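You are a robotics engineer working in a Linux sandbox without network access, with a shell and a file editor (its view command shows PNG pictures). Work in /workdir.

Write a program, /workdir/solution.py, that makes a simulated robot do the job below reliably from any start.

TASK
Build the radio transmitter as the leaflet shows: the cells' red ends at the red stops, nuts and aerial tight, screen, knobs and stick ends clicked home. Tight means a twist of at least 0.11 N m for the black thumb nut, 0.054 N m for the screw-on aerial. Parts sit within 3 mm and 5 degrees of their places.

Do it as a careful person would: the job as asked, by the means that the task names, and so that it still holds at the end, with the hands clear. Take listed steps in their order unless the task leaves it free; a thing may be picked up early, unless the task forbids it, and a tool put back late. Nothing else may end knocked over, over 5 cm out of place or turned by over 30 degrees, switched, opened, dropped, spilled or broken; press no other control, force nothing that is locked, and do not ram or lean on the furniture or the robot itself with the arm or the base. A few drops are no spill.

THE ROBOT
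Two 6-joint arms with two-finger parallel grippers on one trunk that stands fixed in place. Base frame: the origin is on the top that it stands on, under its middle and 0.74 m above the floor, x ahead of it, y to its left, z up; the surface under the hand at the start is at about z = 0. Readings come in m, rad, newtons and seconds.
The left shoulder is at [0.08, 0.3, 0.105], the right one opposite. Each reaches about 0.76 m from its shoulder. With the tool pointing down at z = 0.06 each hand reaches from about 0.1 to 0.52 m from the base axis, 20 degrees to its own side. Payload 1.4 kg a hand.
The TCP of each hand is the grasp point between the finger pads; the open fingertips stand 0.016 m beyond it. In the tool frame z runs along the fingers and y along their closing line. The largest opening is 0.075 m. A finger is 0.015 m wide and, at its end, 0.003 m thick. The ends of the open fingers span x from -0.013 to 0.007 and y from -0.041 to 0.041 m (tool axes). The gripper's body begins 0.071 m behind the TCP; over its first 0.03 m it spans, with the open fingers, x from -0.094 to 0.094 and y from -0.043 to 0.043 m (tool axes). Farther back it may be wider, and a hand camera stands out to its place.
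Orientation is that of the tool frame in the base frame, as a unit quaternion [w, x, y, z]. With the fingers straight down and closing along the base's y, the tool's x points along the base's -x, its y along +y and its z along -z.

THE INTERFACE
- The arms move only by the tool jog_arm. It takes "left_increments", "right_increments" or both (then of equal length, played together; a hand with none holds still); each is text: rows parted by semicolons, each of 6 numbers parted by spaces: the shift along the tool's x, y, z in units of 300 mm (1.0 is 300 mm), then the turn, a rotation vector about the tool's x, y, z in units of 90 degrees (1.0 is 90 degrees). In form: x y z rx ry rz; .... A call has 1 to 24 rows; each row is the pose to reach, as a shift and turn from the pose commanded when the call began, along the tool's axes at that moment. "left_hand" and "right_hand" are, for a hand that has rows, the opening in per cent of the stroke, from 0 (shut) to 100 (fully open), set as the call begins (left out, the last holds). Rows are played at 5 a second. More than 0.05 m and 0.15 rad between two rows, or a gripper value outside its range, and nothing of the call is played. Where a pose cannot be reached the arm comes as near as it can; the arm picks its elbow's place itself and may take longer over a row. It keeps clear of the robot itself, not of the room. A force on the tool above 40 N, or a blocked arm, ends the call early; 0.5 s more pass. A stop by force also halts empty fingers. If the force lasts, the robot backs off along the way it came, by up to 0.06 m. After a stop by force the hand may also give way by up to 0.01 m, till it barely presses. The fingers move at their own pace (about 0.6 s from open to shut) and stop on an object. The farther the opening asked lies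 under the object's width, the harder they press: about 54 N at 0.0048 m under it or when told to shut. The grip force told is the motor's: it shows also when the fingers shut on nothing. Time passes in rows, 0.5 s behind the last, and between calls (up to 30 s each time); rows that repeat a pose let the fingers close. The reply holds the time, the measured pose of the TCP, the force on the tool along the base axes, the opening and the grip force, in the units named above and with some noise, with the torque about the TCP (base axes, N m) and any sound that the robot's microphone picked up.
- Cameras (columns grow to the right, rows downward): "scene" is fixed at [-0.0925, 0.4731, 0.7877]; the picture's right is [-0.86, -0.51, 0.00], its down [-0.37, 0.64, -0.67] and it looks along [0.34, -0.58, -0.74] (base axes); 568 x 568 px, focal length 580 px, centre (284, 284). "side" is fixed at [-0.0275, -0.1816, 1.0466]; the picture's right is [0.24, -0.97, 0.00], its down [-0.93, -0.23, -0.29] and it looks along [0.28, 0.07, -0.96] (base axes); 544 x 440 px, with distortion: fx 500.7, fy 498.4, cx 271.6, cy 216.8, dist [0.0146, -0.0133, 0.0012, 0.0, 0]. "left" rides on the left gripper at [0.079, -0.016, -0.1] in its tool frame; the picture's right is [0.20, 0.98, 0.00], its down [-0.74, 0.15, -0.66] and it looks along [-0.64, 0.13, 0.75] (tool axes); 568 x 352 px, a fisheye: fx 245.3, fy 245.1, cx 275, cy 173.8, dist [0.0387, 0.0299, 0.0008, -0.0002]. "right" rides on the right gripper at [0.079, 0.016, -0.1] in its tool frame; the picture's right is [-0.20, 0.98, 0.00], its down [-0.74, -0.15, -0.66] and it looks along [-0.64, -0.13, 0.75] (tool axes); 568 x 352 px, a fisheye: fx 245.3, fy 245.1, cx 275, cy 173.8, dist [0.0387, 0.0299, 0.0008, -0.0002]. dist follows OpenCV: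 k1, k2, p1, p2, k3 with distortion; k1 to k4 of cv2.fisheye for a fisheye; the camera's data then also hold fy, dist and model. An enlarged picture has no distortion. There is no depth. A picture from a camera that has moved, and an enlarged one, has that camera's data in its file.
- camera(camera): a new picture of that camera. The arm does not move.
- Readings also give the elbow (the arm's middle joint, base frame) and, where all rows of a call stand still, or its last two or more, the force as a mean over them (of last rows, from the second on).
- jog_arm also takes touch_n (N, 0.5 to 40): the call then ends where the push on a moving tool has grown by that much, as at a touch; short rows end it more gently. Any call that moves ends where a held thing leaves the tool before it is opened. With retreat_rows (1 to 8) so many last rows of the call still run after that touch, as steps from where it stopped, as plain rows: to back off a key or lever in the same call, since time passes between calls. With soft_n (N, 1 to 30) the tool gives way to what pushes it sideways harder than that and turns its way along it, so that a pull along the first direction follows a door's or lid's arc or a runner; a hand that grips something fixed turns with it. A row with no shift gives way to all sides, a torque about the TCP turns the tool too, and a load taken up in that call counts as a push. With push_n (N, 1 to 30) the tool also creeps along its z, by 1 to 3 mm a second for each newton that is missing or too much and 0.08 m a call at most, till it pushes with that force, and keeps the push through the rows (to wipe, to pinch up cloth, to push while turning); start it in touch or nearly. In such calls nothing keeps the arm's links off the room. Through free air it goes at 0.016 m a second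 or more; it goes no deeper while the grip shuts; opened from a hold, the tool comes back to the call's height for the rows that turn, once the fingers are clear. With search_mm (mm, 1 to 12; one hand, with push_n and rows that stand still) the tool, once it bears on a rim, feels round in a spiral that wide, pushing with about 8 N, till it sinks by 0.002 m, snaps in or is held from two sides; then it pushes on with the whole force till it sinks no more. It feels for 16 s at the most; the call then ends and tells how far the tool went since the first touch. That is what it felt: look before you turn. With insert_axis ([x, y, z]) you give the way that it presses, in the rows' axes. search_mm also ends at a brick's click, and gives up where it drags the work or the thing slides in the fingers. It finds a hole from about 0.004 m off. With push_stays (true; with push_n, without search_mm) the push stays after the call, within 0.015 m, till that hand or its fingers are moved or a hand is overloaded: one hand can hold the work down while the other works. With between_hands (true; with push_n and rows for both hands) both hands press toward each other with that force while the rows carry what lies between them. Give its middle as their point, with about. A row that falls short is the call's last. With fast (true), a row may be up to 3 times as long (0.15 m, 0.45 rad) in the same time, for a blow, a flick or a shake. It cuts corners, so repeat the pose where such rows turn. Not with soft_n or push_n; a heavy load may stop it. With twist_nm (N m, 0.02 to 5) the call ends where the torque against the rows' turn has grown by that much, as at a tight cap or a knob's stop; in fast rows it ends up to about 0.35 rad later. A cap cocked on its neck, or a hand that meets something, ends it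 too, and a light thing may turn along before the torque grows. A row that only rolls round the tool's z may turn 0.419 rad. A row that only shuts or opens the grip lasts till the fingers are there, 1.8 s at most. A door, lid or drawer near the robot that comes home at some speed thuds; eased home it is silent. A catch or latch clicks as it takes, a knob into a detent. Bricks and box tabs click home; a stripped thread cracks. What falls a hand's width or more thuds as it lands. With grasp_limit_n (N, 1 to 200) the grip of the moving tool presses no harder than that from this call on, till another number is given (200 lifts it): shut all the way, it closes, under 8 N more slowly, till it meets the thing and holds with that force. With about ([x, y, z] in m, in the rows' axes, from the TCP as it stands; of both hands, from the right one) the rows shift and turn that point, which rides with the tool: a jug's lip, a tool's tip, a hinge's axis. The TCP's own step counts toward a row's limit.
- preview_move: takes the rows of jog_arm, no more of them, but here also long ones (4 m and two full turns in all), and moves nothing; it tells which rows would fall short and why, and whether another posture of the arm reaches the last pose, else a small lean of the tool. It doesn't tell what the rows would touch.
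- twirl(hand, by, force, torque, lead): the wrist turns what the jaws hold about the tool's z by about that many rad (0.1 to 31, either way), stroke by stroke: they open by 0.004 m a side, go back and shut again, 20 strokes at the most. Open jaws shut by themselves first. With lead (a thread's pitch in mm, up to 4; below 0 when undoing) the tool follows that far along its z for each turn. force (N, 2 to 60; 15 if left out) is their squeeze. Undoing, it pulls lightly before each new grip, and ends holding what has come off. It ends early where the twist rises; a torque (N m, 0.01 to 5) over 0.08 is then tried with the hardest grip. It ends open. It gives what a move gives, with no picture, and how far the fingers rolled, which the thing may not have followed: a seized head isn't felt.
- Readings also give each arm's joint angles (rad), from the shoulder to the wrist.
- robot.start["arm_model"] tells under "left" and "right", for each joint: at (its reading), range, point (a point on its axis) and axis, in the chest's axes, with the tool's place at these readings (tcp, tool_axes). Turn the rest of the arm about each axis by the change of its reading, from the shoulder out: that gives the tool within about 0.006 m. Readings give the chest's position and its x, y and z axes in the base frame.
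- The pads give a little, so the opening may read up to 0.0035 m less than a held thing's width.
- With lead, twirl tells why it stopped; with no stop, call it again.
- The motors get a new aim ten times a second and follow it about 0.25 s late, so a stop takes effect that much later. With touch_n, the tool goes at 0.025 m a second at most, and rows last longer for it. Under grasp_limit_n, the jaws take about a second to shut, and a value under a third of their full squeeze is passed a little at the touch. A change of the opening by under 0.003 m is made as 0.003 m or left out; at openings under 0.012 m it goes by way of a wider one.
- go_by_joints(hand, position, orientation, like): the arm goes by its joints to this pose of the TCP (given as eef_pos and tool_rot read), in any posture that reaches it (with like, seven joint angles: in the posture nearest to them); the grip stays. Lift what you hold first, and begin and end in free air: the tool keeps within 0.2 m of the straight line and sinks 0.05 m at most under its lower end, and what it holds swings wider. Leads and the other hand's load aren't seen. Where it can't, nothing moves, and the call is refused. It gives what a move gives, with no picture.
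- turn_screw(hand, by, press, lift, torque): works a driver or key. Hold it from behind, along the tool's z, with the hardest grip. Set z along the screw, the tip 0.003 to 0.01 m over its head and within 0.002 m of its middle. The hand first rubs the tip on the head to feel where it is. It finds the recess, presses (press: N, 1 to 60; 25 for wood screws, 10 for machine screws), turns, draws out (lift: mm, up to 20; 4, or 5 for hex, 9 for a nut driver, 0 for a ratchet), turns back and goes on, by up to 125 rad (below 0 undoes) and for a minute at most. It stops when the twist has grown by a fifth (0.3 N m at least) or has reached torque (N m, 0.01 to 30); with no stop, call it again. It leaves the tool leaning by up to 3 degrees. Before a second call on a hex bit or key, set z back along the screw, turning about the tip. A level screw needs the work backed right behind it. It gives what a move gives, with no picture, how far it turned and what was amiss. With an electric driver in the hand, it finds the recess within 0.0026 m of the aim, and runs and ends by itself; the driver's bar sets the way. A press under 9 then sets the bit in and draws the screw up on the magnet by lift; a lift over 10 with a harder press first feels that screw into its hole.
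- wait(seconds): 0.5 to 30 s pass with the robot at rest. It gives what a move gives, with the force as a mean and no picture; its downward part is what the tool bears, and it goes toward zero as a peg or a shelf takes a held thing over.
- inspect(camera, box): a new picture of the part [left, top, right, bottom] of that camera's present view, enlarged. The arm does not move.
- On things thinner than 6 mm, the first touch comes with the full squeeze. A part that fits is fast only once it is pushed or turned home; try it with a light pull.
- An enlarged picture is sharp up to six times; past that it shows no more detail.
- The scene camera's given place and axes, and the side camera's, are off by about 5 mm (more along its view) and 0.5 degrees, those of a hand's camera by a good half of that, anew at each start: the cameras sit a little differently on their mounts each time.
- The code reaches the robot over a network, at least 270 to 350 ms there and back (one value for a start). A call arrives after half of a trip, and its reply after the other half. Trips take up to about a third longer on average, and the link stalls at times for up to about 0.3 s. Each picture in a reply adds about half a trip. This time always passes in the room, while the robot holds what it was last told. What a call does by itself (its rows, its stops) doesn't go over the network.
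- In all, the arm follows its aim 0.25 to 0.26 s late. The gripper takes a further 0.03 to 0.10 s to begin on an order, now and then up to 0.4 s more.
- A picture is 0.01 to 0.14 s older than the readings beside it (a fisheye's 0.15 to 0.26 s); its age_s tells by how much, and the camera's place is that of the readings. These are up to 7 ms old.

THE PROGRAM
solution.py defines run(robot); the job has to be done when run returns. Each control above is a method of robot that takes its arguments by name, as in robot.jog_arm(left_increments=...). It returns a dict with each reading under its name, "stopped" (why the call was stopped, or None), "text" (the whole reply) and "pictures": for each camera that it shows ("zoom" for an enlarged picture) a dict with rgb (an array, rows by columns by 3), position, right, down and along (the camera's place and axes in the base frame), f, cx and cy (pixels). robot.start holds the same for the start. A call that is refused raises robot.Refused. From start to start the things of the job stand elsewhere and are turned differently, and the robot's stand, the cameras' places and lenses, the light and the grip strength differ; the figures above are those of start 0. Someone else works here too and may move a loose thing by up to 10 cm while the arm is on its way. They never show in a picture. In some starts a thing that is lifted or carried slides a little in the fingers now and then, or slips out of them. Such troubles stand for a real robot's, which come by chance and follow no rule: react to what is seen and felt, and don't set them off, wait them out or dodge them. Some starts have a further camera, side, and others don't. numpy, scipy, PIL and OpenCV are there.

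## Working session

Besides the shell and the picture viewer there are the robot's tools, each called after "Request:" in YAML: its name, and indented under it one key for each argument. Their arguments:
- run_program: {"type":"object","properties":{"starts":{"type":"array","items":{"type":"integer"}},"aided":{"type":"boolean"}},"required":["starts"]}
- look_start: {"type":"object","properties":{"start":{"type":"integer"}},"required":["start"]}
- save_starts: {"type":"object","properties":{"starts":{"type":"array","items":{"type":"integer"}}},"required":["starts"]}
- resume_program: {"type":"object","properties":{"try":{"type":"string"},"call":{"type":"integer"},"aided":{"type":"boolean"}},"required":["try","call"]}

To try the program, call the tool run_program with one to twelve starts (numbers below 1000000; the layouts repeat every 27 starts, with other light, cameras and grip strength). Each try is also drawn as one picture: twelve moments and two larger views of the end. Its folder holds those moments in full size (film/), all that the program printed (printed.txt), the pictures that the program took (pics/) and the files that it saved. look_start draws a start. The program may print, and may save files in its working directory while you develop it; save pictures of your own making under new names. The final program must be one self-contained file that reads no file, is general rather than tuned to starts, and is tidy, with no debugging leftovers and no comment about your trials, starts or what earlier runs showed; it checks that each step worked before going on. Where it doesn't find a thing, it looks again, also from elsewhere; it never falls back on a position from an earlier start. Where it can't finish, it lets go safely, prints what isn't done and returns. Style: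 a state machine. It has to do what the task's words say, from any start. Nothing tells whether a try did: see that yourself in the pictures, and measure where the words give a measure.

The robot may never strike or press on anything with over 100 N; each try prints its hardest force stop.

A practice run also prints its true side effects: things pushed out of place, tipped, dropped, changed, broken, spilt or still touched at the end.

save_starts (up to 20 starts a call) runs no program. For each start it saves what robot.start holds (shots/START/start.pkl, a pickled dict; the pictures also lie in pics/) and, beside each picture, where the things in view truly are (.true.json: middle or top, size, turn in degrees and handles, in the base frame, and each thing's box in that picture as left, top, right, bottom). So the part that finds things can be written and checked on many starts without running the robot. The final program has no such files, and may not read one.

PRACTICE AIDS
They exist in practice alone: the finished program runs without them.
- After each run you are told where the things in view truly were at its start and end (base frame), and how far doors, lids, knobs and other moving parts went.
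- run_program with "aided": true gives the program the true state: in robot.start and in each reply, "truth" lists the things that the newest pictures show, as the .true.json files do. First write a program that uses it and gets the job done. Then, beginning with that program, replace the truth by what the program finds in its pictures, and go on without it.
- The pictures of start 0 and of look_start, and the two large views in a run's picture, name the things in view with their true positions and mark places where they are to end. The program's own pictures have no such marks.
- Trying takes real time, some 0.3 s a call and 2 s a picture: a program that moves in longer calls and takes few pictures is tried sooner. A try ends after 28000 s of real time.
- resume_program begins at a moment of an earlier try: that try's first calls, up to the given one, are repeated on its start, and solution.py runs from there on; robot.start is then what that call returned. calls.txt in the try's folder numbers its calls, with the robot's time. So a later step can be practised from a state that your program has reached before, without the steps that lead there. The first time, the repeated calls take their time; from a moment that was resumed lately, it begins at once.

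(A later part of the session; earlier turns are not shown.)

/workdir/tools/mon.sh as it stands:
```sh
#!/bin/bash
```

```bash
cd /workdir; cat src/m_job.py
```

```text
# ---------------------------------------------------------------- the job

class Unfinished(Exception):
    """The job can't go on."""


class Job:
    """The state machine: each state does its work, checks it, and returns the next state."""

    OVERHEAD = 55 * MM
    PECKS = ((0, 0), (-1.1, 0), (1.1, 0), (0, 1.2), (0, -1.2), (-2.2, 0), (2.2, 0))

    def __init__(self, robot):
        self.body = Body(robot)
        self.things, self.letdowns, self.seated, self.steps = [], [], {}, list(STEPS)
        self.sight = Sight(self.body, self.things)
        self.first_wall = min(-0.42, self.body.hands[1].pose[1, 3] - 0.1)
        self.chart = Chart([hand.foot for hand in self.body.hands], self.first_wall)
        self.chance = np.random.default_rng(0)
        self.thing = self.taking = self.leaving = self.spin = self.last_seen = self.turning = None
        self.final, self.patience, self.barred, self.misses, self.clicks, self.turned = False, 1.0, [], 0, 0, 0.0

    def run(self):
        state = self.wake
        try:
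            while state:
                try:
                    state = state()
                except Slip:
                    state = self.recover
        except (Unfinished, self.body.robot.Refused) as reason:
            self.give_up(reason)

    def give_up(self, reason):
        """Puts down what is held, draws the hands back and tells what is left."""
        print("Not done:", ", ".join(step.kind.name for step in self.steps), "-", reason)
        self.patience = 1.0
        with contextlib.suppress(Unfinished, Slip, self.body.robot.Refused):
            while self.taking and self.hand.load:
                self.put_aside()()
            if self.taking:
                self.release(self.hand.opening + 8 * MM)
        with contextlib.suppress(Slip, self.body.robot.Refused):
            self.withdraw()

    def spend(self, share):
        """Uses up a share of the patience that there is for one step."""
        self.patience -= share
        if self.patience < 0:
            raise Unfinished("the " + self.step.kind.name + " could not be put in")

    @property
    def step(self):
        return self.steps[0]

    @property
    def hand(self):
        return self.taking.hand

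    @property
    def back(self):
        return next((thing for thing in self.things if thing.kind is BACK), None)

    def loose(self, kind):
        return [thing for thing in self.things if thing.kind is kind and thing not in self.seated.values()]

    def missing(self, kind):
        return kind.count - sum(thing.kind is kind for thing in self.things)

    # ------------------------------------------------------------ moving about

    def planner(self, without=None, blanket=0.0):
        return Planner(self.body.hands, self.chart.relief([thing for thing in self.things if thing is not without], blanket),
                       self.barred)

    def go(self, hand, pose, opening=None):
        """Brings the hand to a pose by a clear way, over all loose things if it can, and tells whether it got there."""
        width = hand.opening if opening is None else max(opening, hand.opening)
        for blanket in (self.OVERHEAD, 0.0):
            planner = self.planner(blanket=blanket)
            way = planner.route(hand, pose, width)
            if way is None and self.park(self.body.other(hand)):
                way = planner.route(hand, pose, width)
            if way is not None:
                return hand.travel(way, opening)
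        return False

    def park(self, hand):
        """Folds the arm away over its own side, and tells whether it had to move."""
        for swing, blanket in itertools.product((0.7, 0.4, 0.1), (self.OVERHEAD, 0.0)):
            folded = np.array([swing * hand.side, -0.1, 1.6, 1.4, 0, 0])
            if np.abs(hand.joints - folded).max() < 0.1:
                return False
            planner = self.planner(blanket=blanket)
            if planner.passable(hand, folded[None], hand.opening, 0.02):
                way = planner.route(hand, hand.arm.links(folded)[6, 0], hand.opening)
                if way is not None:
                    return hand.travel(way)
        return False

    def visit(self, hand, point, span, distance):
        """Brings the hand's camera over a point, and tells whether it could."""
        views, costs = self.sight.views(hand, self.planner(blanket=self.OVERHEAD), point, span, distance)
        order = np.argsort(costs + 0.5 * self.chance.random(len(costs)))
        return any(self.go(hand, hand.arm.links(views[number])[6, 0]) for number in order[:4])

    def frame_on(self, hand, thing):
        """A picture of a thing from where the hand is."""
        spread = 3 * thing.doubt + 6 * MM + self.sight.sway(hand, hand.joints, thing.middle)[:3, :3].trace() ** 0.5
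        return hand.picture(carry(thing.pose, thing.shape.corners), spread)

    def confirm(self, hand, thing):
        """Measures a thing from where the hand is, and tells whether it is there."""
        thing.doubt = max(thing.doubt, 4 * MM)
        picture = self.frame_on(hand, thing)
        fit = self.sight.locate(picture, thing)
        return fit is not None and max(merit(picture, thing.kind, fit), fit.score - 0.02) > 0.5

    # ------------------------------------------------------------ getting to know the arms and the table

    def wake(self):
        """Finds a shell to calibrate the arms by."""
        cameras = [camera for camera in ("scene", "side") if camera in self.body.robot.start["pictures"]]
        pictures = [self.body.overview(camera) for camera in cameras]
        for hand in self.body.hands:
            self.park(hand)
        pictures += [self.body.overview(camera) for camera in cameras]
        self.take_stock(pictures, (BACK, FACE), 0.74)
        for distance in (0.4, 0.33, 0.44):
            if not self.things:
                self.take_stock(self.sweep(self.chart.around(np.array([0.28, 0]), 0.25), distance), (BACK, FACE), 0.7)
        if not self.things:
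            raise Unfinished("neither shell is to be seen")
        for thing in self.things:
            thing.put(flat(thing.pose), 0.01)
        self.chart = Chart([hand.foot for hand in self.body.hands], self.first_wall)
        return self.calibrate

    def calibrate(self):
        """Looks at the shells with each hand from the sides that tell most about the arm's errors."""
        marks = list(self.things)
        for hand in self.body.hands:
            self.park(self.body.other(hand))
            planner, sightings = self.planner(blanket=self.chart.UNSEEN), self.sight.calibration.sightings[hand.arm]
            trimmed, tried = False, [hand.joints]
            for _ in range(16):
                if len(sightings) == 8:
                    break
                trimmed = trimmed or trim_camera(hand)
                distances, margin = ((0.22, 0.32), 0.015) if len(sightings) > 1 else ((0.36,), 0.04)
                options = [(cost - self.sight.gain(hand, joints, mark.middle), mark, joints)
                           for mark in marks for distance in distances
                           for joints, cost in zip(*self.sight.views(hand, planner, mark.middle, 0.1, distance, margin))
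                           if np.abs(tried - joints).max(1).min() > 0.3]
                for _, mark, joints in sorted(options, key=lambda option: option[0] + self.chance.random())[:6]:
                    way = planner.route(hand, hand.arm.links(joints)[6, 0], hand.opening)
                    tried.append(joints)
                    if way is not None and hand.travel(way):
                        self.sight.locate(self.frame_on(hand, mark), mark)
                        break
                for mark in marks:
                    mark.pose = flat(mark.pose) if mark.spot is None else self.sight.calibration.pose_of(mark.spot)
            if len(sightings) < 3 or not trimmed:
                raise Unfinished("the " + hand.name + " arm can't be calibrated")
        return self.survey

    def sweep(self, wanted, distance):
        """Pictures from that distance which between them show the wanted cells of the chart."""
        pictures, chart, span = [], self.chart, 0.38 * distance
        chances = 2 * wanted
        for hand in sorted(self.body.hands, key=lambda hand: hand.pose[1, 3] * hand.side):
            while True:
                own = (chances > 0) & (chart.y * hand.side >= 0) & (chart.y > chart.wall - 0.12)
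                amount = cv2.boxFilter(own.astype(np.float32), -1, (int(1.3 * span / chart.PITCH) | 1,) * 2, normalize=False)
                worthwhile = amount >= (200 if distance > 0.35 else 8)
                if not worthwhile.any():
                    break
                pull = worthwhile * cv2.GaussianBlur(amount, (0, 0), 6) * np.exp(-norm(chart.points - hand.pose[:3, 3]) / 0.5)
                point = chart.points[np.unravel_index(pull.argmax(), pull.shape)]
                if abs(point[1]) < 0.2:
                    self.park(self.body.other(hand))
                if self.visit(hand, point, span, distance):
                    pictures.append(hand.picture(point, span))
                    labels = tones_of(pictures[-1])
                    chances[chart.add(pictures[-1], labels == TONES.index("table"), labels > 0)] = 0
                    chart.update(self.things)
                chances -= chart.around(point, span)
        return pictures

    def letdowns_at(self, point):
        """How often a thing that was thought to be there has not borne a closer look."""
        return sum(norm(point - place) < 0.012 for place in self.letdowns)

    def take_stock(self, pictures, kinds, least, toppled=False):
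        """Adds the missing things of those kinds that the pictures show."""
        for kind in kinds:
            if self.missing(kind):
                found = find(pictures, kind, self.things, self.chart, self.sight.sway, least - 0.12 * (kind is TRAY), toppled)
                sure = [thing for worth, thing in found if kind is TRAY or worth - 0.08 * self.letdowns_at(thing.middle) > least]
                self.things += sure[:self.missing(kind)]
                self.chart.update(self.things)

    def survey(self):
        """Looks over the whole table, then closer at what is not explained."""
        self.take_stock(self.sweep(self.chart.bench, 0.36), KINDS, 0.73)
        for distance, least in ((0.27, 0.71), (0.22, 0.68)):
            if any(self.missing(kind) for kind in KINDS if kind is not TRAY):
                self.take_stock(self.sweep(self.chart.puzzling, distance), KINDS, least, True)
        return self.choose

    def search(self):
        """Looks for a part that isn't where it was: near that place first, then everywhere."""
        kind = self.step.kind if self.back else BACK
        rounds = [(self.chart.bench, 0.33, 0.7), (self.chart.bench, 0.26, 0.64)]
        if self.last_seen is not None:
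            rounds[:0] = [(self.chart.around(self.last_seen, radius), 0.28, least) for radius, least in ((0.06, 0.72), (0.14, 0.68))]
        missing = self.missing(kind)
        for wanted, distance, least in rounds:
            self.take_stock(self.sweep(wanted, distance), [kind], least, True)
            if self.missing(kind) < missing:
                return self.choose
        if self.back and self.loose(kind):
            return self.choose
        raise Unfinished("the " + kind.name + " is nowhere to be seen")

    def lose(self, thing):
        self.last_seen = thing.middle
        self.letdowns.append(thing.middle)
        self.things.remove(thing)
        return self.search

    def recover(self):
        """Opens the hand that has lost its load, and has the load looked for."""
        hand = self.hand
        self.last_seen, hand.load = hand.pose[:3, 3], None
        hand.set_opening(hand.grip.width + 8 * MM)
        return self.search

    def move_work(self, motion):
        for thing in (self.back, *self.seated.values()):
            thing.pose = motion @ thing.pose

    def locate_work(self, picture):
        """Moves the shell and all that is in it to where the picture shows it, and tells whether it does."""
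        mark = self.seated.get(FACE_STEP, self.back)
        for doubt in (2.5 * MM, 8 * MM):
            seen = Thing(mark.kind, mark.pose, doubt)
            fit = self.sight.locate(picture, seen)
            if fit and (doubt < 5 * MM or fit.score > 0.62):
                self.move_work(seen.pose @ inverse(mark.pose))
                return True
        return False

    def track(self):
        """Has a free hand look for the shell, with all that is in it, round the place where it was."""
        self.spend(0.1)
        parts, before = [self.back, *self.seated.values()], self.back.pose
        pieces = [piece.moved(inverse(before) @ part.pose) for part in parts for piece in part.shape.pieces]
        work = Kind("radio", pieces, 1, ("white" if FACE_STEP in self.seated else "dark", " ".join(TONES[2:]), 9000, 60000))
        others = [thing for thing in self.things if thing not in parts]
        hands = [hand for hand in self.body.hands if not hand.load]
        for attempt, hand in zip(range(10), itertools.cycle(hands)):
            point = (before[:3, 3] + self.chance.normal(0, 0.012 * attempt, 3)) * [1, 1, 0]
            self.park(self.body.other(hand))
            if self.visit(hand, point, 0.15, 0.38):
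                for _, found in find([hand.picture(point, 0.2)], work, others, self.chart, self.sight.sway, 0.62)[:1]:
                    self.move_work(flat(found.pose) @ inverse(before))
                    self.chart.update(self.things)
                    return self.reroute if self.hand.load else self.choose
        raise Unfinished("the shell is nowhere to be seen")

    # ------------------------------------------------------------ fetching a part

    @property
    def seat(self):
        step = self.step
        return self.seated[step.on].pose @ inverse(step.on.seat) @ step.seat if step.on else self.back.pose @ step.seat

    def goals(self, planner):
        """The stances in which the next part can be put in."""
        step = self.step
        stances = planner.stances(step.kind, step.kind.grips, shifted(self.seat, step.short * UP), step.rise + 0.012,
                                  most_lean=(10 if step.push or step.twist else 25) * DEG, least_room=0.04, push=step.push)
        for stance in stances.values() if step.twist else ():
            stance.cost += 0.22 * max(17 - len(planner.turning(stance.hand, stance.part, stance.grip, stance.opening)), 0)
        return stances

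    def choose(self):
        """Picks the next step's part, and how to bring it to its seat."""
        if not self.steps:
            return self.withdraw
        kind = self.step.kind
        self.spend(0.025)
        if not self.back or not self.loose(kind):
            return self.search
        for self.thing in sorted(self.loose(kind), key=lambda thing: (thing is not self.thing, norm(thing.middle - self.back.middle))):
< truncated lines 299-324 >
....load else self.choose

    def approach(self):
        """Looks at the part from just above it."""
        hand, thing, stance = self.hand, self.thing, self.taking
        self.park(self.body.other(hand))
        hand.set_opening(stance.opening, 1)
        for other in (stance, self.leaving):
            if not hand.reaches(other.tool):
                return self.bar(other)
        if not self.go(hand, self.hover(stance.tool, stance.opening, stance.away)):
            return self.bar(stance)
        before = thing.middle
        if not self.confirm(hand, thing):
            return self.lose(thing)
        part = thing.kind.nearest(thing.pose, stance.part)
        if norm(thing.middle - before) > 8 * MM or norm(gap(part, stance.part)[3:]) > 15 * DEG:
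            return self.choose
        stance.part = part
        return self.grasp

    def grasp(self):
        """Lowers the open fingers round the part, shuts them and lifts it."""
        hand, thing, stance = self.hand, self.thing, self.taking
        tool, above = stance.part @ stance.grip.pose, hand.pose
        hand.glide(shifted(tool, 14 * MM * stance.away), stride=0.012)
        if hand.glide(tool, stride=0.005)[2] > -5 * MM and hand.settle(tool, 0.7 * MM, 2)[2] > -3.5 * MM:
            held = inverse(hand.pose) @ stance.part
            hand.set_opening(0, 4)
            if stance.grip.least - 5 * MM < hand.opening < stance.grip.width + 2 * MM:
                hand.anchor = hand.in_hand = self.squared(held, stance.grip)
                hand.load, hand.grip = thing, stance.grip
                self.things.remove(thing)
                hand.glide(shifted(hand.pose, 0.025 * stance.away / stance.away[2]), stride=0.01)
                self.sight.weigh_load(hand.picture(self.framing()))
                return self.carry if self.final else self.set_down
            hand.set_opening(stance.opening)
        hand.glide(above)
        self.spend(0.05)
        return self.bar(stance) if self.chance.random() < 0.5 else self.choose

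    @staticmethod
    def squared(held, grip):
        """How a part sits in the hand once the pads have centred and squared it."""
        nominal = inverse(grip.pose)
        pivot = np.array([0, 0, 12 * MM])
        miss = gap(shifted(held, -pivot) @ inverse(shifted(nominal, -pivot)), np.eye(4)) * [1, 0, 1, 0, 1, 0]
        return frame(None, pivot) @ nudged(np.eye(4), miss) @ shifted(nominal, -pivot)

    def framing(self, *others):
        """Points round the load, for a picture of it."""
        pose, shape = self.hand.pose @ self.hand.in_hand, self.hand.load.shape
        corners = carry(pose, shape.corners)
        return np.vstack([corners + unit(corners - carry(pose, shape.middle)) * 0.012, *others])

    def reroute(self):
        """Finds a new way to the seat for the load, or else a place on the table."""
        self.spend(0.03)
        self.leaving = self.goals(self.planner()).get((self.hand, self.hand.grip))
        return self.carry if self.leaving else self.put_aside

    def put_aside(self):
        """Finds a place on the table for the load."""
        self.spend(0.05)
        key = self.hand, self.hand.grip
        stances = [stop[key] for stop in self.planner().stops(self.thing, [self.hand.grip]) if key in stop]
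        self.leaving = min(stances, key=lambda stance: stance.cost, default=self.taking)
        return self.set_down

    def set_down(self):
        """Stands the load on the table."""
        hand, thing, stance = self.hand, self.thing, self.leaving
        if not self.go(hand, shifted(stance.part, 0.02 * UP) @ inverse(hand.in_hand)):
            return self.bar(stance)
        self.sight.weigh_load(hand.picture(self.framing()))
        tool = stance.part @ inverse(hand.in_hand)
        if hand.glide(shifted(tool, 3 * MM * UP), stride=0.006, free=False)[2] < -6 * MM:
            hand.glide(shifted(hand.pose, 0.03 * UP))
            return self.bar(stance)
        for _ in range(4):
            if hand.glide(shifted(tool, (min(hand.pose[2, 3] - tool[2, 3], 2 * MM) - 4 * MM) * UP), 0.002, free=False)[2] < -1.3 * MM:
                break
        self.release(stance.opening)
        thing.put(stance.part, (8 if stance.grip.rough else 4) * MM)
        return self.choose if self.sight.locate(self.frame_on(hand, thing), thing) else self.lose(thing)

    def let_go(self):
        """Counts the load among the things again, where it now is."""
        hand = self.hand
        thing, hand.load = hand.load, None
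        thing.put(hand.pose @ hand.in_hand, 3 * MM)
        self.things.append(thing)

    def release(self, opening):
        """Eases the hand, opens it and draws it up."""
        hand = self.hand
        hand.press(0, 1)
        if hand.load:
            self.let_go()
        hand.set_opening(opening, 1)
        hand.glide(shifted(hand.pose, 0.03 * UP), stride=0.008)

    # ------------------------------------------------------------ putting a part in

    def over_seat(self, height):
        """The tool's pose that holds the load so high over its seat."""
        shift = self.back.pose[:3, :3] @ [0, self.step.bias * (height < 8 * MM), height]
        return shifted(self.seat, shift) @ self.spin @ inverse(self.hand.in_hand)

    @property
    def height(self):
        return self.hand.pose[2, 3] - self.over_seat(0)[2, 3]

    def carry(self):
        """Brings the load over its seat, and makes sure that the work is still there."""
        hand, step, before = self.hand, self.step, self.seat
        self.spin = frame(before[:3, :3].T @ step.kind.nearest(before, self.leaving.part)[:3, :3])
        hover = self.hover(self.over_seat(step.rise + 10 * MM), hand.opening)
        if step.kind is FACE:
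            asides = [hover @ frame(None, [back, side * far, 0]) for far, back in ((0.15, 0), (0.13, -0.05), (0.13, 0.05)) for side in (-1, 1)]
            asides[:2] = sorted(asides[:2], key=lambda pose: norm(pose[:3, 3] - hand.pose[:3, 3]))
            looks = (hand.picture(carry(self.back.pose, BACK.shape.box)) for pose in asides
                     if hand.arm.room(hand.arm.joints(pose)) > 0.05 and self.go(hand, pose))
            if not any(map(self.locate_work, looks)) and self.misses % 2 == 0:
                self.misses += 1
                return self.track
            hover = self.hover(self.over_seat(step.rise + 10 * MM), hand.opening)
        if not self.go(hand, hover):
            return self.bar(self.leaving)
        if not self.study_seat():
            return self.track
        return self.reroute if norm(gap(self.seat, before) * [1, 1, 0, 0, 0, 0.08]) > 12 * MM else self.align

    def study_seat(self):
        """Measures the load and the work in one picture, and tells whether the work is there."""
        step = self.step
        picture = self.hand.picture(self.framing(carry(self.seat, circle(0, 0, 0, 70, 8)) + step.rise * UP))
        self.sight.weigh_load(picture)
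        if step.kind is FACE:
            return True
        if not self.locate_work(picture):
            return False
        guide = self.seated.get(step.on, self.back)
        if step.on or FACE_STEP in self.seated:
            fit = self.sight.refine(picture, guide, [0.8, 0.8, 0.2], [0.2, 0.2, 0.5])
            if fit.score > FIRM:
                guide.pose = nudged(guide.pose, gap(fit.pose, guide.pose) * [1, 1, 0, 0, 0, 1])
        return True

    def align(self):
        """Holds the load just over its guide."""
        hand, clear = self.hand, self.step.rise + 2.5 * MM
        for _ in range(4):
            target = self.over_seat(clear)
            miss = gap(target, hand.pose)
            if miss[2] < -6 * MM and norm(miss[:2]) > 2 * MM:
                hand.glide(shifted(target, -0.7 * miss[2] * UP))
            if norm(miss[:2]) < 1.5 * MM and abs(miss[2]) < 4 * MM:
                hand.settle(target, 0.45 * MM)
                return self.insert
            hand.settle(target, 1.5 * MM, 2)
            self.study_seat()
        return self.retry

    def retry(self):
        """Lifts the load off for another go; when that has failed too often, it is put down and taken anew."""
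        self.spend(0.06)
        self.misses += 1
        self.hand.press(0, 1)
        self.hand.glide(shifted(self.hand.pose, max(self.step.rise + 10 * MM - self.height, 5 * MM) * UP), stride=0.005, free=False)
        if self.misses % 2:
            return self.carry
        self.barred.append(self.leaving)
        return self.put_aside

    def lower(self, height, aside):
        """Lowers the load by stages, that far beside its guide, and tells whether nothing held it up."""
        for _ in range(8):
            before = self.height
            if before < height + 1.2 * MM:
                return True
            left = self.hand.glide(shifted(self.over_seat(max(before - 5 * MM, height)), aside), stride=0.003, free=False)
            if left[2] < -1.8 * MM or self.height > before - 0.3 * MM:
                return False
        return False

    def insert(self):
        """Lowers the load along its guide; where it meets the rim, it is lifted and tried a little to each side."""
        hand, step = self.hand, self.step
        fingertips = carry(inverse(self.back.pose) @ self.over_seat(0), FINGER_ENDS.at(hand.opening))[:, 2].min()
        short = max(step.short, RIM + MM - fingertips) if step.short else 0
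        if short > step.short + 4 * MM:
            return self.put_aside
        entered = 5.7 * MM if step.push else step.rise - 2 * MM if step.twist else short + 2.5 * MM
        self.clicks, away = self.body.clicks, unit((self.seat[:3, 3] - hand.eye[:3, 3]) * [1, 1, 0])
        for ahead, sideways in self.PECKS:
            aside = (ahead * away + sideways * np.cross(UP, away)) * MM
            if aside.any():
                hand.press(0, 1)
                hand.settle(shifted(self.over_seat(self.height + 2.5 * MM), aside), 0.5 * MM, 3, free=False)
            if self.lower(short + MM, aside):
                hand.settle(shifted(self.over_seat(short + MM), aside), 0.7 * MM, 2, free=False)
            if not short or self.height > entered:
                hand.press(2.5)
            if self.height > entered and not aside.any():
                self.study_seat()
            if self.height <= entered:
                return self.push if step.push else self.start_thread if step.twist else self.check
            entered += 0.25 * MM
        return self.retry

    def push(self):
        """Presses the load harder and harder till it clicks home."""
        for force in (10, 18, 25, 31, 36):
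            if self.body.clicks > self.clicks:
                break
            self.hand.press(force)
        return self.check if self.body.clicks > self.clicks else self.retry

    def start_thread(self):
        """Leaves the load standing on its thread."""
        self.let_go()
        self.plan_strokes()
        self.turned = 0.0
        return self.run_down

    def plan_strokes(self):
        hand, part = self.hand, shifted(self.seat, 2 * MM * UP) @ self.spin
        self.turning = self.planner(self.thing).turning(hand, part, hand.grip, self.leaving.opening)

    def along(self):
        """The number of the stroke's posture that the hand is nearest to."""
        return np.abs(self.turning[:, 5] - self.hand.joints[5]).argmin()

    def turn_back(self, number):
        """Opens the fingers and turns them back to that posture of the stroke."""
        number = max(number, 0)
        path = self.turning[number:self.along() + 1][::2][::-1]
        self.hand.stroke(np.vstack([path, self.turning[number]]), self.hand.grip.width + 14 * MM, fast=True)

    def turn(self, path, force, twist):
        """Turns the part while bearing down on it, and tells whether it met that twist."""
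        before = self.hand.joints[5]
        stopped = self.hand.stroke(path, 0, force, twist_nm=twist)
        self.turned += self.hand.joints[5] - before
        return "torque" in (stopped or "")

    def run_down(self):
        """Turns the part down its thread, stroke by stroke, till it bears on its seat; one that never does is taken anew."""
        for _ in range(80):
            ahead = self.turning[self.along() + 1:][:23]
            if self.turned > 60:
                break
            if len(ahead) and self.turn(ahead, 6, 0.6 * self.step.twist):
                return self.tighten
            self.turn_back(len(self.turning) - 24)
        self.release(self.leaving.opening)
        self.spend(0.3)
        return self.choose

    def tighten(self):
        """Presses on the part, so that the work stays put, and turns it slowly till it has borne the twist twice running."""
        hand = self.hand
        self.spend(0.005)
        self.turn_back(len(self.turning) // 2 - 3)
        self.locate_work(hand.picture(carry(self.seat, circle(0, 0, 0, 110, 8))))
        self.plan_strokes()
        for _ in range(2):
            self.turn_back(len(self.turning) // 2 - 3)
            hand.set_opening(0, 3)
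            hand.press(8)
            ahead = self.turning[self.along():][:6]
            path = np.vstack([np.linspace(start, end, 5)[1:] for start, end in zip(ahead, ahead[1:])])
            if not self.turn(path, 8, self.step.twist):
                hand.press(0, 1)
                return self.run_down
        if self.turned < 20 and self.patience > 0.5:
            self.spend(0.1)
            hand.press(0, 1)
            return self.run_down
        return self.check

    def check(self):
        """Lets the part go, and looks whether it is in its seat."""
        hand, step, thing = self.hand, self.step, self.thing
        self.release(min(self.leaving.opening, hand.grip.width + (4 if step.short else 8) * MM))
        for look in range(3):
            if look:
                self.visit(hand, self.seat[:3, 3], 0.05, 0.2)
            picture = hand.picture(carry(self.seat, circle(0, 0, 0, 180 if step.kind is FACE else 110, 8)))
            self.locate_work(picture)
            fit = match(picture, thing.shape, [self.seat], spread_of([0.7, 0.7, 4], [3, 3, 2]), self.sight.screens(picture, thing))
            miss = gap(fit.pose, self.seat) * (fit.score > FIRM)
            near = fit.score > 0.5 and norm(miss[:2]) < 2.6 * MM and miss[2] < 4 * MM and norm(miss[3:]) < 4.5 * DEG
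            if step.kind is FACE:
                near &= (carry(fit.pose, FACE_BY_CELLS) - carry(self.seat, FACE_BY_CELLS))[2] < (4.3 - 3 * self.patience) * MM
            if step.push or step.twist or near:
                thing.pose = nudged(self.seat, miss * [1, 1, 0, 0, 0, 1])
                self.seated[self.steps.pop(0)] = thing
                self.patience, self.barred, self.misses = 1.0, [], 0
                return self.choose
        self.spend(0.08)
        thing.pose = fit.pose
        return self.choose if fit.score > 0.55 else self.lose(thing)

    def withdraw(self):
        for hand in self.body.hands:
            self.park(hand)


def run(robot):
    Job(robot).run()
```

```bash
cd /workdir; sed -n 297,326p src/m_job.py; cat tools/build.sh; cat tools/fakeall.sh; bash tools/build.sh src/z_dev.py; ls stop.txt resume.txt 2>&1; pgrep -af mon.sh
```

```text
            return self.search
        for self.thing in sorted(self.loose(kind), key=lambda thing: (thing is not self.thing, norm(thing.middle - self.back.middle))):
            planner = self.planner(self.thing)
            goals = self.goals(planner)
            taking, leaving = planner.transfer(self.thing, goals)
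            if taking:
                self.taking, self.leaving, self.final = taking, leaving, leaving in goals.values()
                return self.approach
        return self.reconsider

    def reconsider(self):
        """Finds no way for a part, so looks closely at it and at what seems to be in the way."""
        self.spend(0.15)
        self.barred, thing = [], self.thing
        hand = min(self.body.hands, key=lambda hand: abs(norm(thing.middle - hand.foot) - 0.3))
        if self.visit(hand, thing.middle, thing.kind.size / 2 + 0.02, 0.2 + thing.kind.size / 2) and not self.confirm(hand, thing):
            return self.lose(thing)
        self.sweep((self.chart.around(self.thing.middle, 0.16) | self.chart.around(self.back.middle, 0.22)) & self.chart.puzzling, 0.25)
        return self.choose

    def hover(self, tool, opening, away=UP):
        """The pose straight over a tool's pose that is clear of all loose things."""
        joints = self.planner(blanket=self.OVERHEAD).raised(self.hand, tool, opening, 5 * MM, away)[-1]
        return self.hand.arm.links(joints)[6, 0]

    def bar(self, stance):
        self.barred.append(stance)
        return self.reroute if self.hand.load else self.choose

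    def approach(self):
#!/bin/bash
# build.sh [extra files]: final = src/[a-y]_*.py only
cd /workdir; cat src/[a-y]_*.py "$@" > solution.py; python -m py_compile solution.py && wc -l solution.py
cd /workdir; export OMP_NUM_THREADS=1 OPENBLAS_NUM_THREADS=1
rm -rf /tmp/fake; for s in "$@"; do echo $s; done | xargs -P2 -I{} sh -c 'echo {} $(timeout 200 python tools/fake.py {} | tail -n 3) plans $(grep -c " plan " /tmp/fake/{}/log.txt) $(tail -n1 /tmp/fake/{}/log.txt)'
2662 solution.py
ls: cannot access 'stop.txt': No such file or directory
ls: cannot access 'resume.txt': No such file or directory
9702 bash tools/mon.sh
```

```bash
cd /workdir; export OMP_NUM_THREADS=1 OPENBLAS_NUM_THREADS=1; time timeout 560 bash tools/fakeall.sh 0 1 19 2>&1 | tail -20 | cut -c1-220
```

```text
1 plans 27 899 1352.8 end real 23 cpu 24
0 plans 27 1191 1769.4 end real 26 cpu 26
19 plans 28 1023 1556.4 end real 28 cpu 29
real	0m52.862s
user	1m18.578s
sys	0m0.540s
```

```bash
cd /workdir; ls runs/024_start167 runs/024_start167/film | head -40; cat src/i_look.py
```

```text
runs/024_start167:
calls.txt
chart036.png
chart043.png
chart047.png
chart219.png
ck
film
film.png
fits
log.txt
pics
printed.txt
solution.py

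runs/024_start167/film:
00_0s.png
01_48s.png
02_135s.png
03_232s.png
04_367s.png
05_568s.png
06_869s.png
07_1072s.png
08_1318s.png
09_1623s.png
10_2212s.png
11_2504s.png


# ---------------------------------------------------------------- measuring things with the hands' cameras

FINGER_RIMS = Shape([finger_outline(-1), finger_outline(1), block(-44, 0, -82, -68, 76, 90, "dark", lines=False)], 0.4)
FIRM = 0.42


def looking_postures():
    """Joint angles, spread by chance, that hold the tool over the table and pointing more or less down."""
    joints = np.random.default_rng(0).uniform([-1.9, -0.55, 0.6, -0.3, -0.9, -1.95], [1.9, 1.1, 2.6, 1.43, 0.9, 1.95], (120000, 6))
    tools = np.vstack([chain(rows)[6].copy() for rows in np.split(joints, 40)])
    return joints[(tools[:, 2, 2] < -0.35) & (np.abs(tools[:, 2, 3] - 0.09) < 0.12)]


POSTURES = looking_postures()
POSTURE_TOOLS, POSTURE_ARMS = chain(POSTURES)[6].copy(), chain(POSTURES)[1, :, :3] @ [0, 0, 0.08, 1]


def spread_of(shifts, turns, axes=None):
    """The covariance of a pose from spreads in mm and degrees along the axes of a pose."""
    turn = np.eye(6) if axes is None else both_axes(axes)
    return turn @ np.diag(np.r_[np.array(shifts) * MM, np.array(turns) * DEG] ** 2) @ turn.T


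def levered(lever):
    """The matrix that takes a step of a pose to a point that lies a lever from its origin."""
    move = np.eye(6)
    move[:3, 3:] = np.cross(lever, np.eye(3))
    return move


def resting_spread(kind, pose, shift, swing):
    """The covariance of a thing that rests on the table, or on the tray if it is a cell."""
    height, tilt = (3, 8) if kind is CELL else (0.3, 0.15) if abs(pose[2, 2]) > 0.9 else (0.7, 2.5)
    return spread_of([shift / MM, shift / MM, height], [tilt, tilt, swing / DEG])


def trim_camera(hand):
    """Finds where the camera sits on the hand from the open fingers, and tells whether they showed well."""
    picture = hand.picture(carry(hand.pose, FINGER_RIMS.points[FINGER_RIMS.points[:, 2] > -0.012] * [1, 1.3, 1]))
    tones_of(picture)
    picture.pose = hand.arm.mount
    starts = [slide(picture, FINGER_RIMS, frame(None, depth * MM * picture.pose[:3, 2]), 40)[0] for depth in (0, -3, 3, -6, 6, -9, 9)]
    fit = max((Fit(picture, FINGER_RIMS, start, spread_of([3, 3, 3], [0.3, 0.3, 0.4]), reaches=(8, 6, 4, 2, 2)) for start in starts),
              key=lambda fit: fit.score)
    if fit.score > 0.7:
        hand.arm.mount = inverse(fit.pose) @ hand.arm.mount
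    return fit.score > 0.7


def swung(pose, point, angle):
    """The pose turned about the upright through a point of its own."""
    pivot = carry(pose, point)
    return frame(rot_z(angle), pivot) @ shifted(pose, -pivot)


def by_grooves(picture, pose):
    """The pose of a lying stick end, turned end for end if its grooves show on the half that should be smooth."""
    angles = heading(carry(inverse(pose), picture.pose[:3, 3])) + np.linspace(-0.9, 0.9, 25)
    arcs = np.array([np.c_[6.4 * np.cos(angles), 6.4 * np.sin(angles), 0 * angles + z] for z in (3, 5, 7, 14, 16, 18)]) * MM
    tones = picture.sample(picture.tones, picture.project(carry(pose, arcs))).mean(2)
    smooth, grooved = np.abs(np.diff(tones, 2)).reshape(2, -1).mean(1)
    return pose if grooved > smooth else swung(pose, STICK_END.shape.middle, np.pi)


def rivals(kind, pose, eye):
    """Other poses in which a thing looks much the same: turned end for end, or a cell on, off or half on its tray."""
    if kind in (BOARD, SCREEN):
        return [swung(pose, kind.shape.middle, np.pi)]
    if kind is CELL and pose[2, 3] < 0.018:
        return [frame(rot_z(heading(pose[:3, 2])) @ rot_y(pitch * DEG), eye + (pose[:3, 3] - eye) * (eye[2] - z * MM) / (eye[2] - pose[2, 3]))
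                for z, pitch in ((9, 90), (13, 90), (12, 84), (12, 96))]
    return []


def brought(pose, covariance, point, eye, target):
    """The likeliest pose near this one whose point lies on the line of sight to a target."""
    across = np.eye(3) - np.outer(*[unit(target - eye)] * 2)
    rates = across @ levered(pose[:3, :3] @ point)[:3]
    gain = covariance @ rates.T @ np.linalg.inv(rates @ covariance @ rates.T + 1e-12 * np.eye(3))
    return nudged(pose, gain @ across @ (eye - carry(pose, point)))


def matches(picture, shape, poses, covariance, screens, keep=2):
    """The fits of a shape from the most promising of the poses, where it is expected to be about at the first."""
    eye = picture.pose[:3, 3]
    reach = 3 * picture.focal[0] / norm(carry(poses[0], shape.middle) - eye) * np.linalg.eigvalsh(covariance[:3, :3])[-1] ** 0.5

    def slid(pose, pixels):
        start, worth = slide(picture, shape, pose, int(np.clip(pixels, 6, 110)), screens)
        return worth, brought(pose, covariance + spread_of([0.5] * 3, [0] * 3), shape.middle, eye, carry(start, shape.middle))

    starts = [slid(pose, reach) for pose in poses]
    if reach > 80:
        starts = [slid(start, 30) for _, start in starts]
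    starts = [start for _, start in sorted(starts, key=lambda pair: -pair[0])[:keep]]
    fits = [Fit(picture, shape, start, covariance, screens, (12, 8, 5, 3, 2) if reach > 30 else (6, 4, 2)) for start in starts]
    return fits + [Fit(picture, shape, poses[0], covariance, screens, (8, 5, 3, 2))] if reach < 30 else fits


def match(*arguments):
    return max(matches(*arguments), key=lambda fit: fit.score)


class Sight:
    """Measures the things on the table and in the hands, and keeps the arms calibrated by what it sees."""

    def __init__(self, body, things):
        self.body, self.things = body, things
        self.calibration = Calibration([hand.arm for hand in body.hands])

    def screens(self, picture, thing):
        """What may hide a part of the thing."""
        others = [other for other in self.things if other.pose is not thing.pose and norm(other.middle - thing.middle) < 0.2]
        hand = picture.hand
        held = [(hand.load.shape.solids, picture.tool @ hand.in_hand)] if hand.load else []
        return picture.fingers + held + [(other.shape.solids, other.pose) for other in others]

    def sway(self, hand, joints, point):
        """The covariance that the doubt about the place of a hand's camera, or of a fixed one, adds to a pose at that point."""
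        return 4 * self.calibration.doubt_at(hand.arm, joints, point) if hand else spread_of([8] * 3, [0.5] * 3)

    def locate(self, picture, thing):
        """Moves the thing to where the picture shows it, and gives the fit; None if it doesn't show."""
        kind, pose, upright = thing.kind, thing.rested, abs(thing.pose[2, 2]) > 0.7
        swing = min(thing.doubt / (0.6 * kind.size), 0.35)
        covariance = resting_spread(kind, pose, thing.doubt, swing) + self.sway(picture.hand, picture.joints, pose[:3, 3])
        step = 5 * MM / kind.size
        yaws = sorted(np.arange(-int(2 * swing / step), int(2 * swing / step) + 1) * step, key=abs)
        poses = [swung(pose, thing.shape.middle, yaw) for yaw in (yaws if kind.turns or not upright else [0])]
        screens = self.screens(picture, thing)
        fit = match(picture, thing.shape, poses, covariance, screens)
        if fit.score < 0.7 and covariance[2, 2] > (5 * MM) ** 2:
            steps = np.random.default_rng(0).multivariate_normal(np.zeros(6), covariance / 2, 40)
            fit = match(picture, thing.shape, [fit.pose] + [nudged(pose, step) for step in steps], covariance, screens, 8)
        for rival in rivals(kind, fit.pose, picture.pose[:3, 3]):
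            fit = max(fit, match(picture, thing.shape, [rival], spread_of([2, 2, 0.7], [2, 2, 3]), screens), key=lambda fit: fit.score)
        if kind is STICK_END and not upright:
            fit = Fit(picture, thing.shape, by_grooves(picture, fit.pose), covariance, screens, (6, 4, 2, 2))
        if fit.score < FIRM or kind in (BACK, FACE) and (fit.score < 0.46 or fit.count < 60):
            return None
        on_table = pose[2, 3] < 3 * MM and abs(fit.pose[2, 3]) < 8 * MM + 3 * covariance[2, 2] ** 0.5
        thing.pose, thing.doubt = fit.pose, 1.5 * MM
        if kind in (BACK, FACE) and on_table and fit.score > 0.6:
            self.learn(picture, thing, fit)
        return fit

    def refine(self, picture, thing, shifts, turns):
        """The fit of a part that sits in the work with little play, given in mm and degrees."""
        return Fit(picture, thing.shape, thing.pose, spread_of(shifts, turns), self.screens(picture, thing), (8, 5, 3, 2))

    def learn(self, picture, thing, fit):
        if thing.spot is None:
            thing.spot = self.calibration.new_spot(fit.pose)
        ray = unit(fit.pose[:3, 3] - picture.pose[:3, 3])
        covariance = np.linalg.inv(fit.weight + 1e-3 * np.eye(6)) / 2 + spread_of([0.2] * 3, [0.06] * 3)
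        covariance[:3, :3] += np.outer(ray, ray) * (0.2 * MM) ** 2
        axes, seen = both_axes(picture.pose), inverse(picture.pose) @ fit.pose
        self.calibration.add(picture.hand.arm, picture.joints, picture.play, thing.spot, seen, axes.T @ covariance @ axes)
        self.calibration.solve(4)
        self.renew(picture)
        thing.pose = picture.pose @ seen

    @staticmethod
    def renew(picture):
        """Gives a picture the pose that the present calibration tells."""
        arm = picture.hand.arm
        tool = arm.links(picture.joints, picture.play)[6, 0]
        picture.fingers = [(solids, tool @ inverse(picture.tool) @ place) for solids, place in picture.fingers]
        picture.tool, picture.pose = tool, tool @ arm.camera()

    def weigh_load(self, picture):
        """Measures how the load sits between the fingers, and tells whether it is still there."""
        hand, tool = picture.hand, picture.tool
        expected, shape = tool @ hand.anchor, hand.load.shape
        pivot = tool @ frame(None, [0, 0, 12 * MM])
        lever = levered(expected[:3, 3] - pivot[:3, 3])
        ray = tool[:3, :3] @ unit((carry(hand.anchor, shape.middle) - hand.arm.camera()[:3, 3]) * [1, 0, 1])
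        snug = lever @ spread_of([0.8, 0.3, 0.5], [0.7, 1.5, 0.7], tool) @ lever.T
        snug[:3, :3] += np.outer(ray, ray) * (1.2 * MM) ** 2
        fits = {depth: Fit(picture, shape, shifted(expected, depth * MM * ray), snug, picture.fingers, (6, 4, 2, 2)) for depth in (0, -2.5, 2.5)}
        fit = fits[max(fits, key=lambda depth: fits[depth].score - 0.003 * depth ** 2)]
        miss = gap(fit.pose, expected)
        if fit.score < 0.62 or miss @ np.linalg.solve(snug, miss) > 16:
            loose = lever @ spread_of([2.5, 0.3, 4], [1, 12, 1], tool) @ lever.T
            poses = [pivot @ frame(rot_y(swing * DEG)) @ inverse(pivot) @ expected for swing in (0, -6, 6, -13, 13, -22, 22)]
            best = max((match(picture, shape, [shifted(pose, depth * MM * ray) for pose in poses], loose, picture.fingers, 3)
                        for depth in (0, -4, 4, -8, 8)), key=lambda other: other.score)
            if best.score > max(fit.score + 0.05, FIRM):
                fit, hand.anchor = best, inverse(tool) @ best.pose
        if fit.score < 0.8 * FIRM:
            return False
        hand.in_hand = inverse(tool) @ fit.pose
        return True

    def views(self, hand, planner, point, span, distance, margin=0.02):
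        """Clear postures in which the hand's camera shows the span round a point from about that distance, and their costs."""
        cameras = POSTURE_TOOLS @ hand.arm.camera()
        eyes = cameras[:, :3, 3] + hand.foot
        costs = 4 * np.abs(np.log(norm(eyes - point) / distance)) + 3 * np.abs(unit(eyes - point)[:, 2] - 0.93)
        near = np.flatnonzero(costs < 2)
        targets = point + np.vstack([circle(0, 0, 0, 2 * span / MM, 10), circle(0, 0, 0, span / MM, 6), np.zeros((3, 3))])
        rays = targets - eyes[near, None]
        hand.lens.pose = hand.eye
        free = np.ones(hand.lens.size[::-1], np.uint8)
        for solids, place in hand.fingers():
            blot(hand.lens, free, solids, place, 3, 0)
        free[int(0.8 * len(free)):] = 0
        hand.lens.pose = np.eye(4)
        pixels = hand.lens.project(rays @ cameras[near, :3, :3])
        u, v = np.moveaxis(np.clip(pixels, 0, hand.lens.size - 1).astype(int), 2, 0)
        shown = hand.lens.holds(pixels, 8) & (free[v, u] > 0)
        for bone in (hand.foot * [1, 1, 0.4], hand.foot, POSTURE_ARMS[near] + hand.foot):
            shown &= norm(np.cross(unit(rays), (bone - eyes[near])[:, None])) > 0.055
        costs = costs[near] + 5 * (1 - shown.mean(1)) + 0.1 * np.abs(POSTURES[near] - hand.joints).sum(1)
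        best = np.argsort(costs)[:120]
        best = best[planner.leeway(hand, POSTURES[near[best]], hand.opening, margin) >= 0] if len(best) else best
        return POSTURES[near[best]], costs[best]

    def gain(self, hand, joints, point):
        """How much a sighting of the point from there would tell about the arm."""
        doubt = self.calibration.doubt_at(hand.arm, joints, point)
        return np.linalg.slogdet(np.eye(6) + np.linalg.solve(spread_of([0.4] * 3, [0.12] * 3), doubt))[1]
```

```bash
cd /workdir; cat src/j_find.py
```

```text
# ---------------------------------------------------------------- finding things by their colours and edges

TONES = ("robot", "table", "red", "orange", "yellow", "green", "blue", "dark", "grey", "light")
PASSES_FOR = {
    "table": {"table": 1, "dark": 0.3, "grey": 0.4, "blue": 0.3},
    "red": {"red": 1, "orange": 0.3, "light": 0.3, "dark": 0.2},
    "orange": {"orange": 1, "red": 0.6, "yellow": 0.6},
    "yellow": {"yellow": 1, "orange": 0.6},
    "gold": {"yellow": 1, "orange": 1, "dark": 0.4, "grey": 0.4, "light": 0.5},
    "green": {"green": 1, "dark": 0.3, "light": 0.2, "grey": 0.2},
    "blue": {"blue": 1, "table": 0.6, "light": 0.5, "grey": 0.4},
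    "dark": {"dark": 1, "grey": 0.7, "light": 0.2, "table": 0.15},
    "silver": {"light": 1, "grey": 1, "dark": 0.6, "table": 0.3},
    "white": {"light": 1, "grey": 0.7, "dark": 0.15, "table": 0.1}}
WORTH = {colour: np.array([0.5] + [tones.get(tone, 0) for tone in TONES[1:]], np.float32) for colour, tones in PASSES_FOR.items()}


def robot_in(picture):
    """Where the fingers show in a picture, and where any part of the robot may."""
    fingers = np.zeros(picture.rgb.shape[:2], np.uint8)
    for solids, place in picture.fingers:
        blot(picture, fingers, solids, place, 3, 1)
    rays = picture.rays(np.stack(np.meshgrid(*(np.arange(2, size, 4) for size in picture.size)), 2))
    towards = picture.bones - picture.pose[:3, 3]
    arms = (rays @ towards.T > np.sqrt(np.maximum(norm(towards) ** 2 - 0.055 ** 2, 0))).any(2).astype(np.uint8)
    return cv2.erode(fingers, disc(8)) > 0, (fingers | cv2.resize(arms, tuple(picture.size), interpolation=cv2.INTER_NEAREST)) > 0


def tones_of(picture):
    """The number in TONES of each pixel."""
    if hasattr(picture, "labels"):
        return picture.labels
    fingers, robot = robot_in(picture)
    rgb = cv2.GaussianBlur(picture.rgb.astype(np.float32), (0, 0), 1.0) + 2
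    if fingers.sum() > 300:
        grey = rgb[fingers].mean(0) / np.float32([1.05, 1.0, 0.96])
        picture.cast[:] = np.clip(grey.mean() / grey, 0.85, 1.18) ** 0.7
    rgb *= picture.cast
    hue, saturation, value = np.moveaxis(cv2.cvtColor(rgb, cv2.COLOR_RGB2HSV), 2, 0)
    soft = cv2.GaussianBlur(picture.tones, (0, 0), 1.0)
    slope = np.sqrt(sum((cv2.Sobel(soft, cv2.CV_32F, *order, scale=1 / 8) ** 2).mean(2) for order in ((1, 0), (0, 1))))
    warmth = rgb[..., 0] / rgb[..., 2]
    bluish = (warmth < 0.8) & (hue > 180) & (hue < 230)
    smooth = np.where(warmth < 0.88, slope < 0.02, (slope < 0.012) & ((warmth < 1.06) | (value < 70))) & ~robot
    count, patches = cv2.connectedComponents(smooth.astype(np.uint8), connectivity=4)
    blue_patches = np.bincount(patches.ravel(), bluish.ravel(), count) > 0.3 * np.bincount(patches.ravel(), minlength=count)
    table = blue_patches[patches] & smooth | bluish & (warmth < 0.74) & (value > 50)
    around = cv2.blur((value * table).astype(np.float32), (61, 61)) + 0.02 * (np.median(value[table]) if table.any() else 120)
    brightness = value * (cv2.blur(table.astype(np.float32), (61, 61)) + 0.02) / around
    labels = np.select([brightness < 0.72, brightness < 1.15], [TONES.index("dark"), TONES.index("grey")], TONES.index("light"))
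    labels[table] = TONES.index("table")
    vivid = (saturation > 0.42) & (saturation * value > 24)
    for tone, low, high in (("red", 335, 361), ("red", 0, 12), ("orange", 12, 38), ("yellow", 38, 68), ("green", 68, 172)):
        labels[vivid & (hue >= low) & (hue < high)] = TONES.index(tone)
    labels[(saturation > 0.66) & (hue > 203) & (hue < 250) & (brightness > 0.8)] = TONES.index("blue")
    picture.labels = np.where(robot, 0, labels).astype(np.uint8)
    return picture.labels


def blot(picture, image, solids, place, margin, value):
    """Paints over solids in an image of the picture's size, and margin pixels round them."""
    for solid in solids:
        corners = carry(place, solid.corners)
        if (unit(corners - picture.pose[:3, 3]) @ picture.pose[:3, 2]).min() > 0.2:
            hull = cv2.convexHull(np.rint(picture.project(corners)).astype(np.int32))
            cv2.fillConvexPoly(image, hull, value)
            cv2.polylines(image, [hull], True, value, 2 * margin + 1)


def skin_in(picture, kind, pose):
    """The pixels and colours of the skin points of a kind that face the camera, with a ring of table round them."""
    points, normals, colours = kind.skin
    eye = carry(inverse(pose), picture.pose[:3, 3])
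    shown = np.flatnonzero((normals * unit(eye - points)).sum(1) > 0.2)
    shown = shown[~hidden(kind.shape.solids, points[shown], eye)]
    hull = cv2.convexHull(picture.project(carry(pose, kind.shape.corners)).astype(np.float32))[:, 0]
    angles = np.arange(24) * np.pi / 12
    outward = np.c_[np.cos(angles), np.sin(angles)]
    ring = hull[(hull @ outward.T).argmax(0)] + outward * 4 * MM * picture.focal[0] / norm(eye)
    return np.vstack([picture.project(carry(pose, points[shown])), ring]), np.r_[colours[shown], ["table"] * len(ring)]


def likeness(picture, pixels, colours, reach=0):
    """How well the colours at the pixels agree with the expected ones, for each shift up to reach."""
    shifts = np.arange(-reach, reach + 1, max(reach // 7, 1))
    u, v = np.rint(pixels).astype(int).T
    labels = np.pad(tones_of(picture), 1)
    seen = labels[np.clip(v[:, None, None] + shifts[:, None] + 1, 0, len(labels) - 1),
                  np.clip(u[:, None, None] + shifts + 1, 0, labels.shape[1] - 1)]
    total, weights = 0, 0
    for colour in set(colours):
        own = colours == colour
        weight = own.sum() ** 0.5
        total, weights = total + weight * WORTH[colour][seen[own]].mean(0), weights + weight
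    return total / weights, shifts


def patches_of(picture, kind, known, chart):
    """The middle pixels of the patches of colour that could belong to a thing of that kind."""
    _, tones, least, most = kind.telltale
    mask = np.isin(tones_of(picture), [TONES.index(tone) for tone in tones.split()]).astype(np.uint8)
    scale = picture.focal[0] / picture.pose[2, 3] * MM * max(-picture.pose[2, 2], 0.7)
    for thing in known:
        if TRAY not in (kind, thing.kind) or CELL not in (kind, thing.kind):
            blot(picture, mask, thing.shape.solids, thing.pose, int(2 * scale), 0)
        elif kind is TRAY:
            blot(picture, mask, thing.shape.solids, thing.pose, 0, 1)
    mask = cv2.morphologyEx(mask, cv2.MORPH_CLOSE, disc(max(scale * min(least ** 0.5 / 8, 4), 1)))
    mask = opened(mask, scale * min(least ** 0.5 / 6, 20)).astype(np.uint8)
    _, _, boxes, middles = cv2.connectedComponentsWithStats(mask)
    for box, middle in zip(boxes[1:], middles[1:]):
        place = picture.on_level(middle, 0.01)
        pitch = norm(place - picture.pose[:3, 3]) / picture.focal[0]
        slant = max(unit(place - picture.pose[:3, 3]) @ picture.pose[:3, 2], 0.1) ** 1.5
        area = box[4] * (pitch / MM) ** 2
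        if least < area < most / slant ** 2 and kind.size > 30 * pitch * slant and chart.open[chart.cell(place)]:
            yield middle


def rests_of(kind, toppled):
    """The poses over the origin in which a thing of that kind may be met."""
    for rest in kind.stances if toppled or kind in (STICK_END, AERIAL) else kind.stances[:1]:
        period = (kind.turns or 360) if abs(rest[2, 2]) > 0.7 else 1
        for yaw in np.arange(0, 360 / period, np.clip(0.9 / kind.size, 5, 20)):
            yield frame(rot_z(yaw * DEG), (2 * MM if kind is CELL else 0) * UP) @ rest


def recognise(picture, kind, pixel, known, sway, toppled=False):
    """The best (merit, pose) of a thing of that kind whose telltale colour is at the pixel."""
    place, guesses = picture.on_level(pixel, 0.01) * [1, 1, 0], []
    reach = int((4 * MM + 0.1 * kind.size) * picture.focal[0] / norm(place - picture.pose[:3, 3]))
    for rest in rests_of(kind, toppled):
        pose = shifted(rest, place)
        pixels, colours = skin_in(picture, kind, pose)
        telltale = pixels[colours == kind.telltale[0]]
        if len(telltale):
            move = pixel - telltale.mean(0)
            worth, shifts = likeness(picture, pixels + move, colours, reach)
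            move = move + shifts[list(np.unravel_index(worth.argmax(), worth.shape))][::-1]
            middle = carry(pose, kind.shape.middle)
            guesses.append((worth.max(), shifted(pose, picture.on_level(picture.project(middle) + move, middle[2]) - middle)))
    guesses.sort(key=lambda guess: -guess[0])
    poses = [pose for worth, pose in guesses[:8 if kind.size > 0.2 else 18] if worth > max(0.55, guesses[0][0] - 0.12)]
    if not poses:
        return 0.0, None
    screens = picture.fingers + [(thing.shape.solids, thing.pose) for thing in known if norm(thing.middle - place) < 0.12]
    fits = matches(picture, kind.shape, poses, resting_spread(kind, poses[0], 4 * MM, 6 * DEG) + sway, screens, 4)
    return max(((merit(picture, kind, fit), fit.pose) for fit in fits), key=lambda pair: pair[0])


def merit(picture, kind, fit):
    """How sure it is, from 0 to 1, that a fit has met a thing of that kind."""
    pixels, colours = skin_in(picture, kind, fit.pose)
    u, v = np.clip(np.rint(pixels), 0, picture.size - 1).astype(int).T
    shown = picture.holds(pixels) & (tones_of(picture)[v, u] > 0)
    if shown.sum() < 10:
        return 0.0
    colouring = likeness(picture, pixels[shown], colours[shown])[0].max()
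    for colour in ("red", "blue", "green", "yellow"):
        own = shown & (colours == colour)
        if own.sum() >= 8:
            colouring *= min(0.1 + WORTH[colour][tones_of(picture)[v[own], u[own]]].mean() / 0.45, 1)
    return float(fit.score ** 0.6 * colouring ** 0.4 * min(shown.mean() / 0.7, 1) ** 0.5)


def find(pictures, kind, known, chart, sway_of, least, toppled=False):
    """The things of a kind that the pictures show besides the known ones, each with its merit, the surest first."""
    guesses = []
    for picture in pictures:
        for pixel in patches_of(picture, kind, known, chart):
            place = picture.on_level(pixel, 0.01)
            if not any(worth > 0.8 and norm(carry(pose, kind.shape.middle) - place) < 0.45 * kind.size for worth, pose in guesses):
                guesses.append(recognise(picture, kind, pixel, known, sway_of(picture.hand, picture.joints, place), toppled))
    found = []
    for worth, pose in sorted(guesses, key=lambda guess: -guess[0]):
        if worth > least:
            thing = Thing(kind, pose, 4 * MM)
            if not any(overlap(thing, other) for other in known + [other for _, other in found]):
                found.append((worth, thing))
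    return found


def overlap(thing, other):
    """Whether two things are so near that they can't both be there."""
    if TRAY in (thing.kind, other.kind) and thing.kind is not other.kind:
        return False
    if thing.kind is other.kind and norm(thing.middle - other.middle) < 0.012:
        return True
    footprint = cv2.convexHull(carry(other.pose, other.shape.corners)[:, :2].astype(np.float32))
    if other.kind is not BACK and cv2.pointPolygonTest(footprint, thing.middle[:2].tolist(), True) > -3 * MM:
        return True
    return depth_in(other.shape.solids, carry(inverse(other.pose) @ thing.pose, thing.kind.skin[0])) > 3 * MM
```

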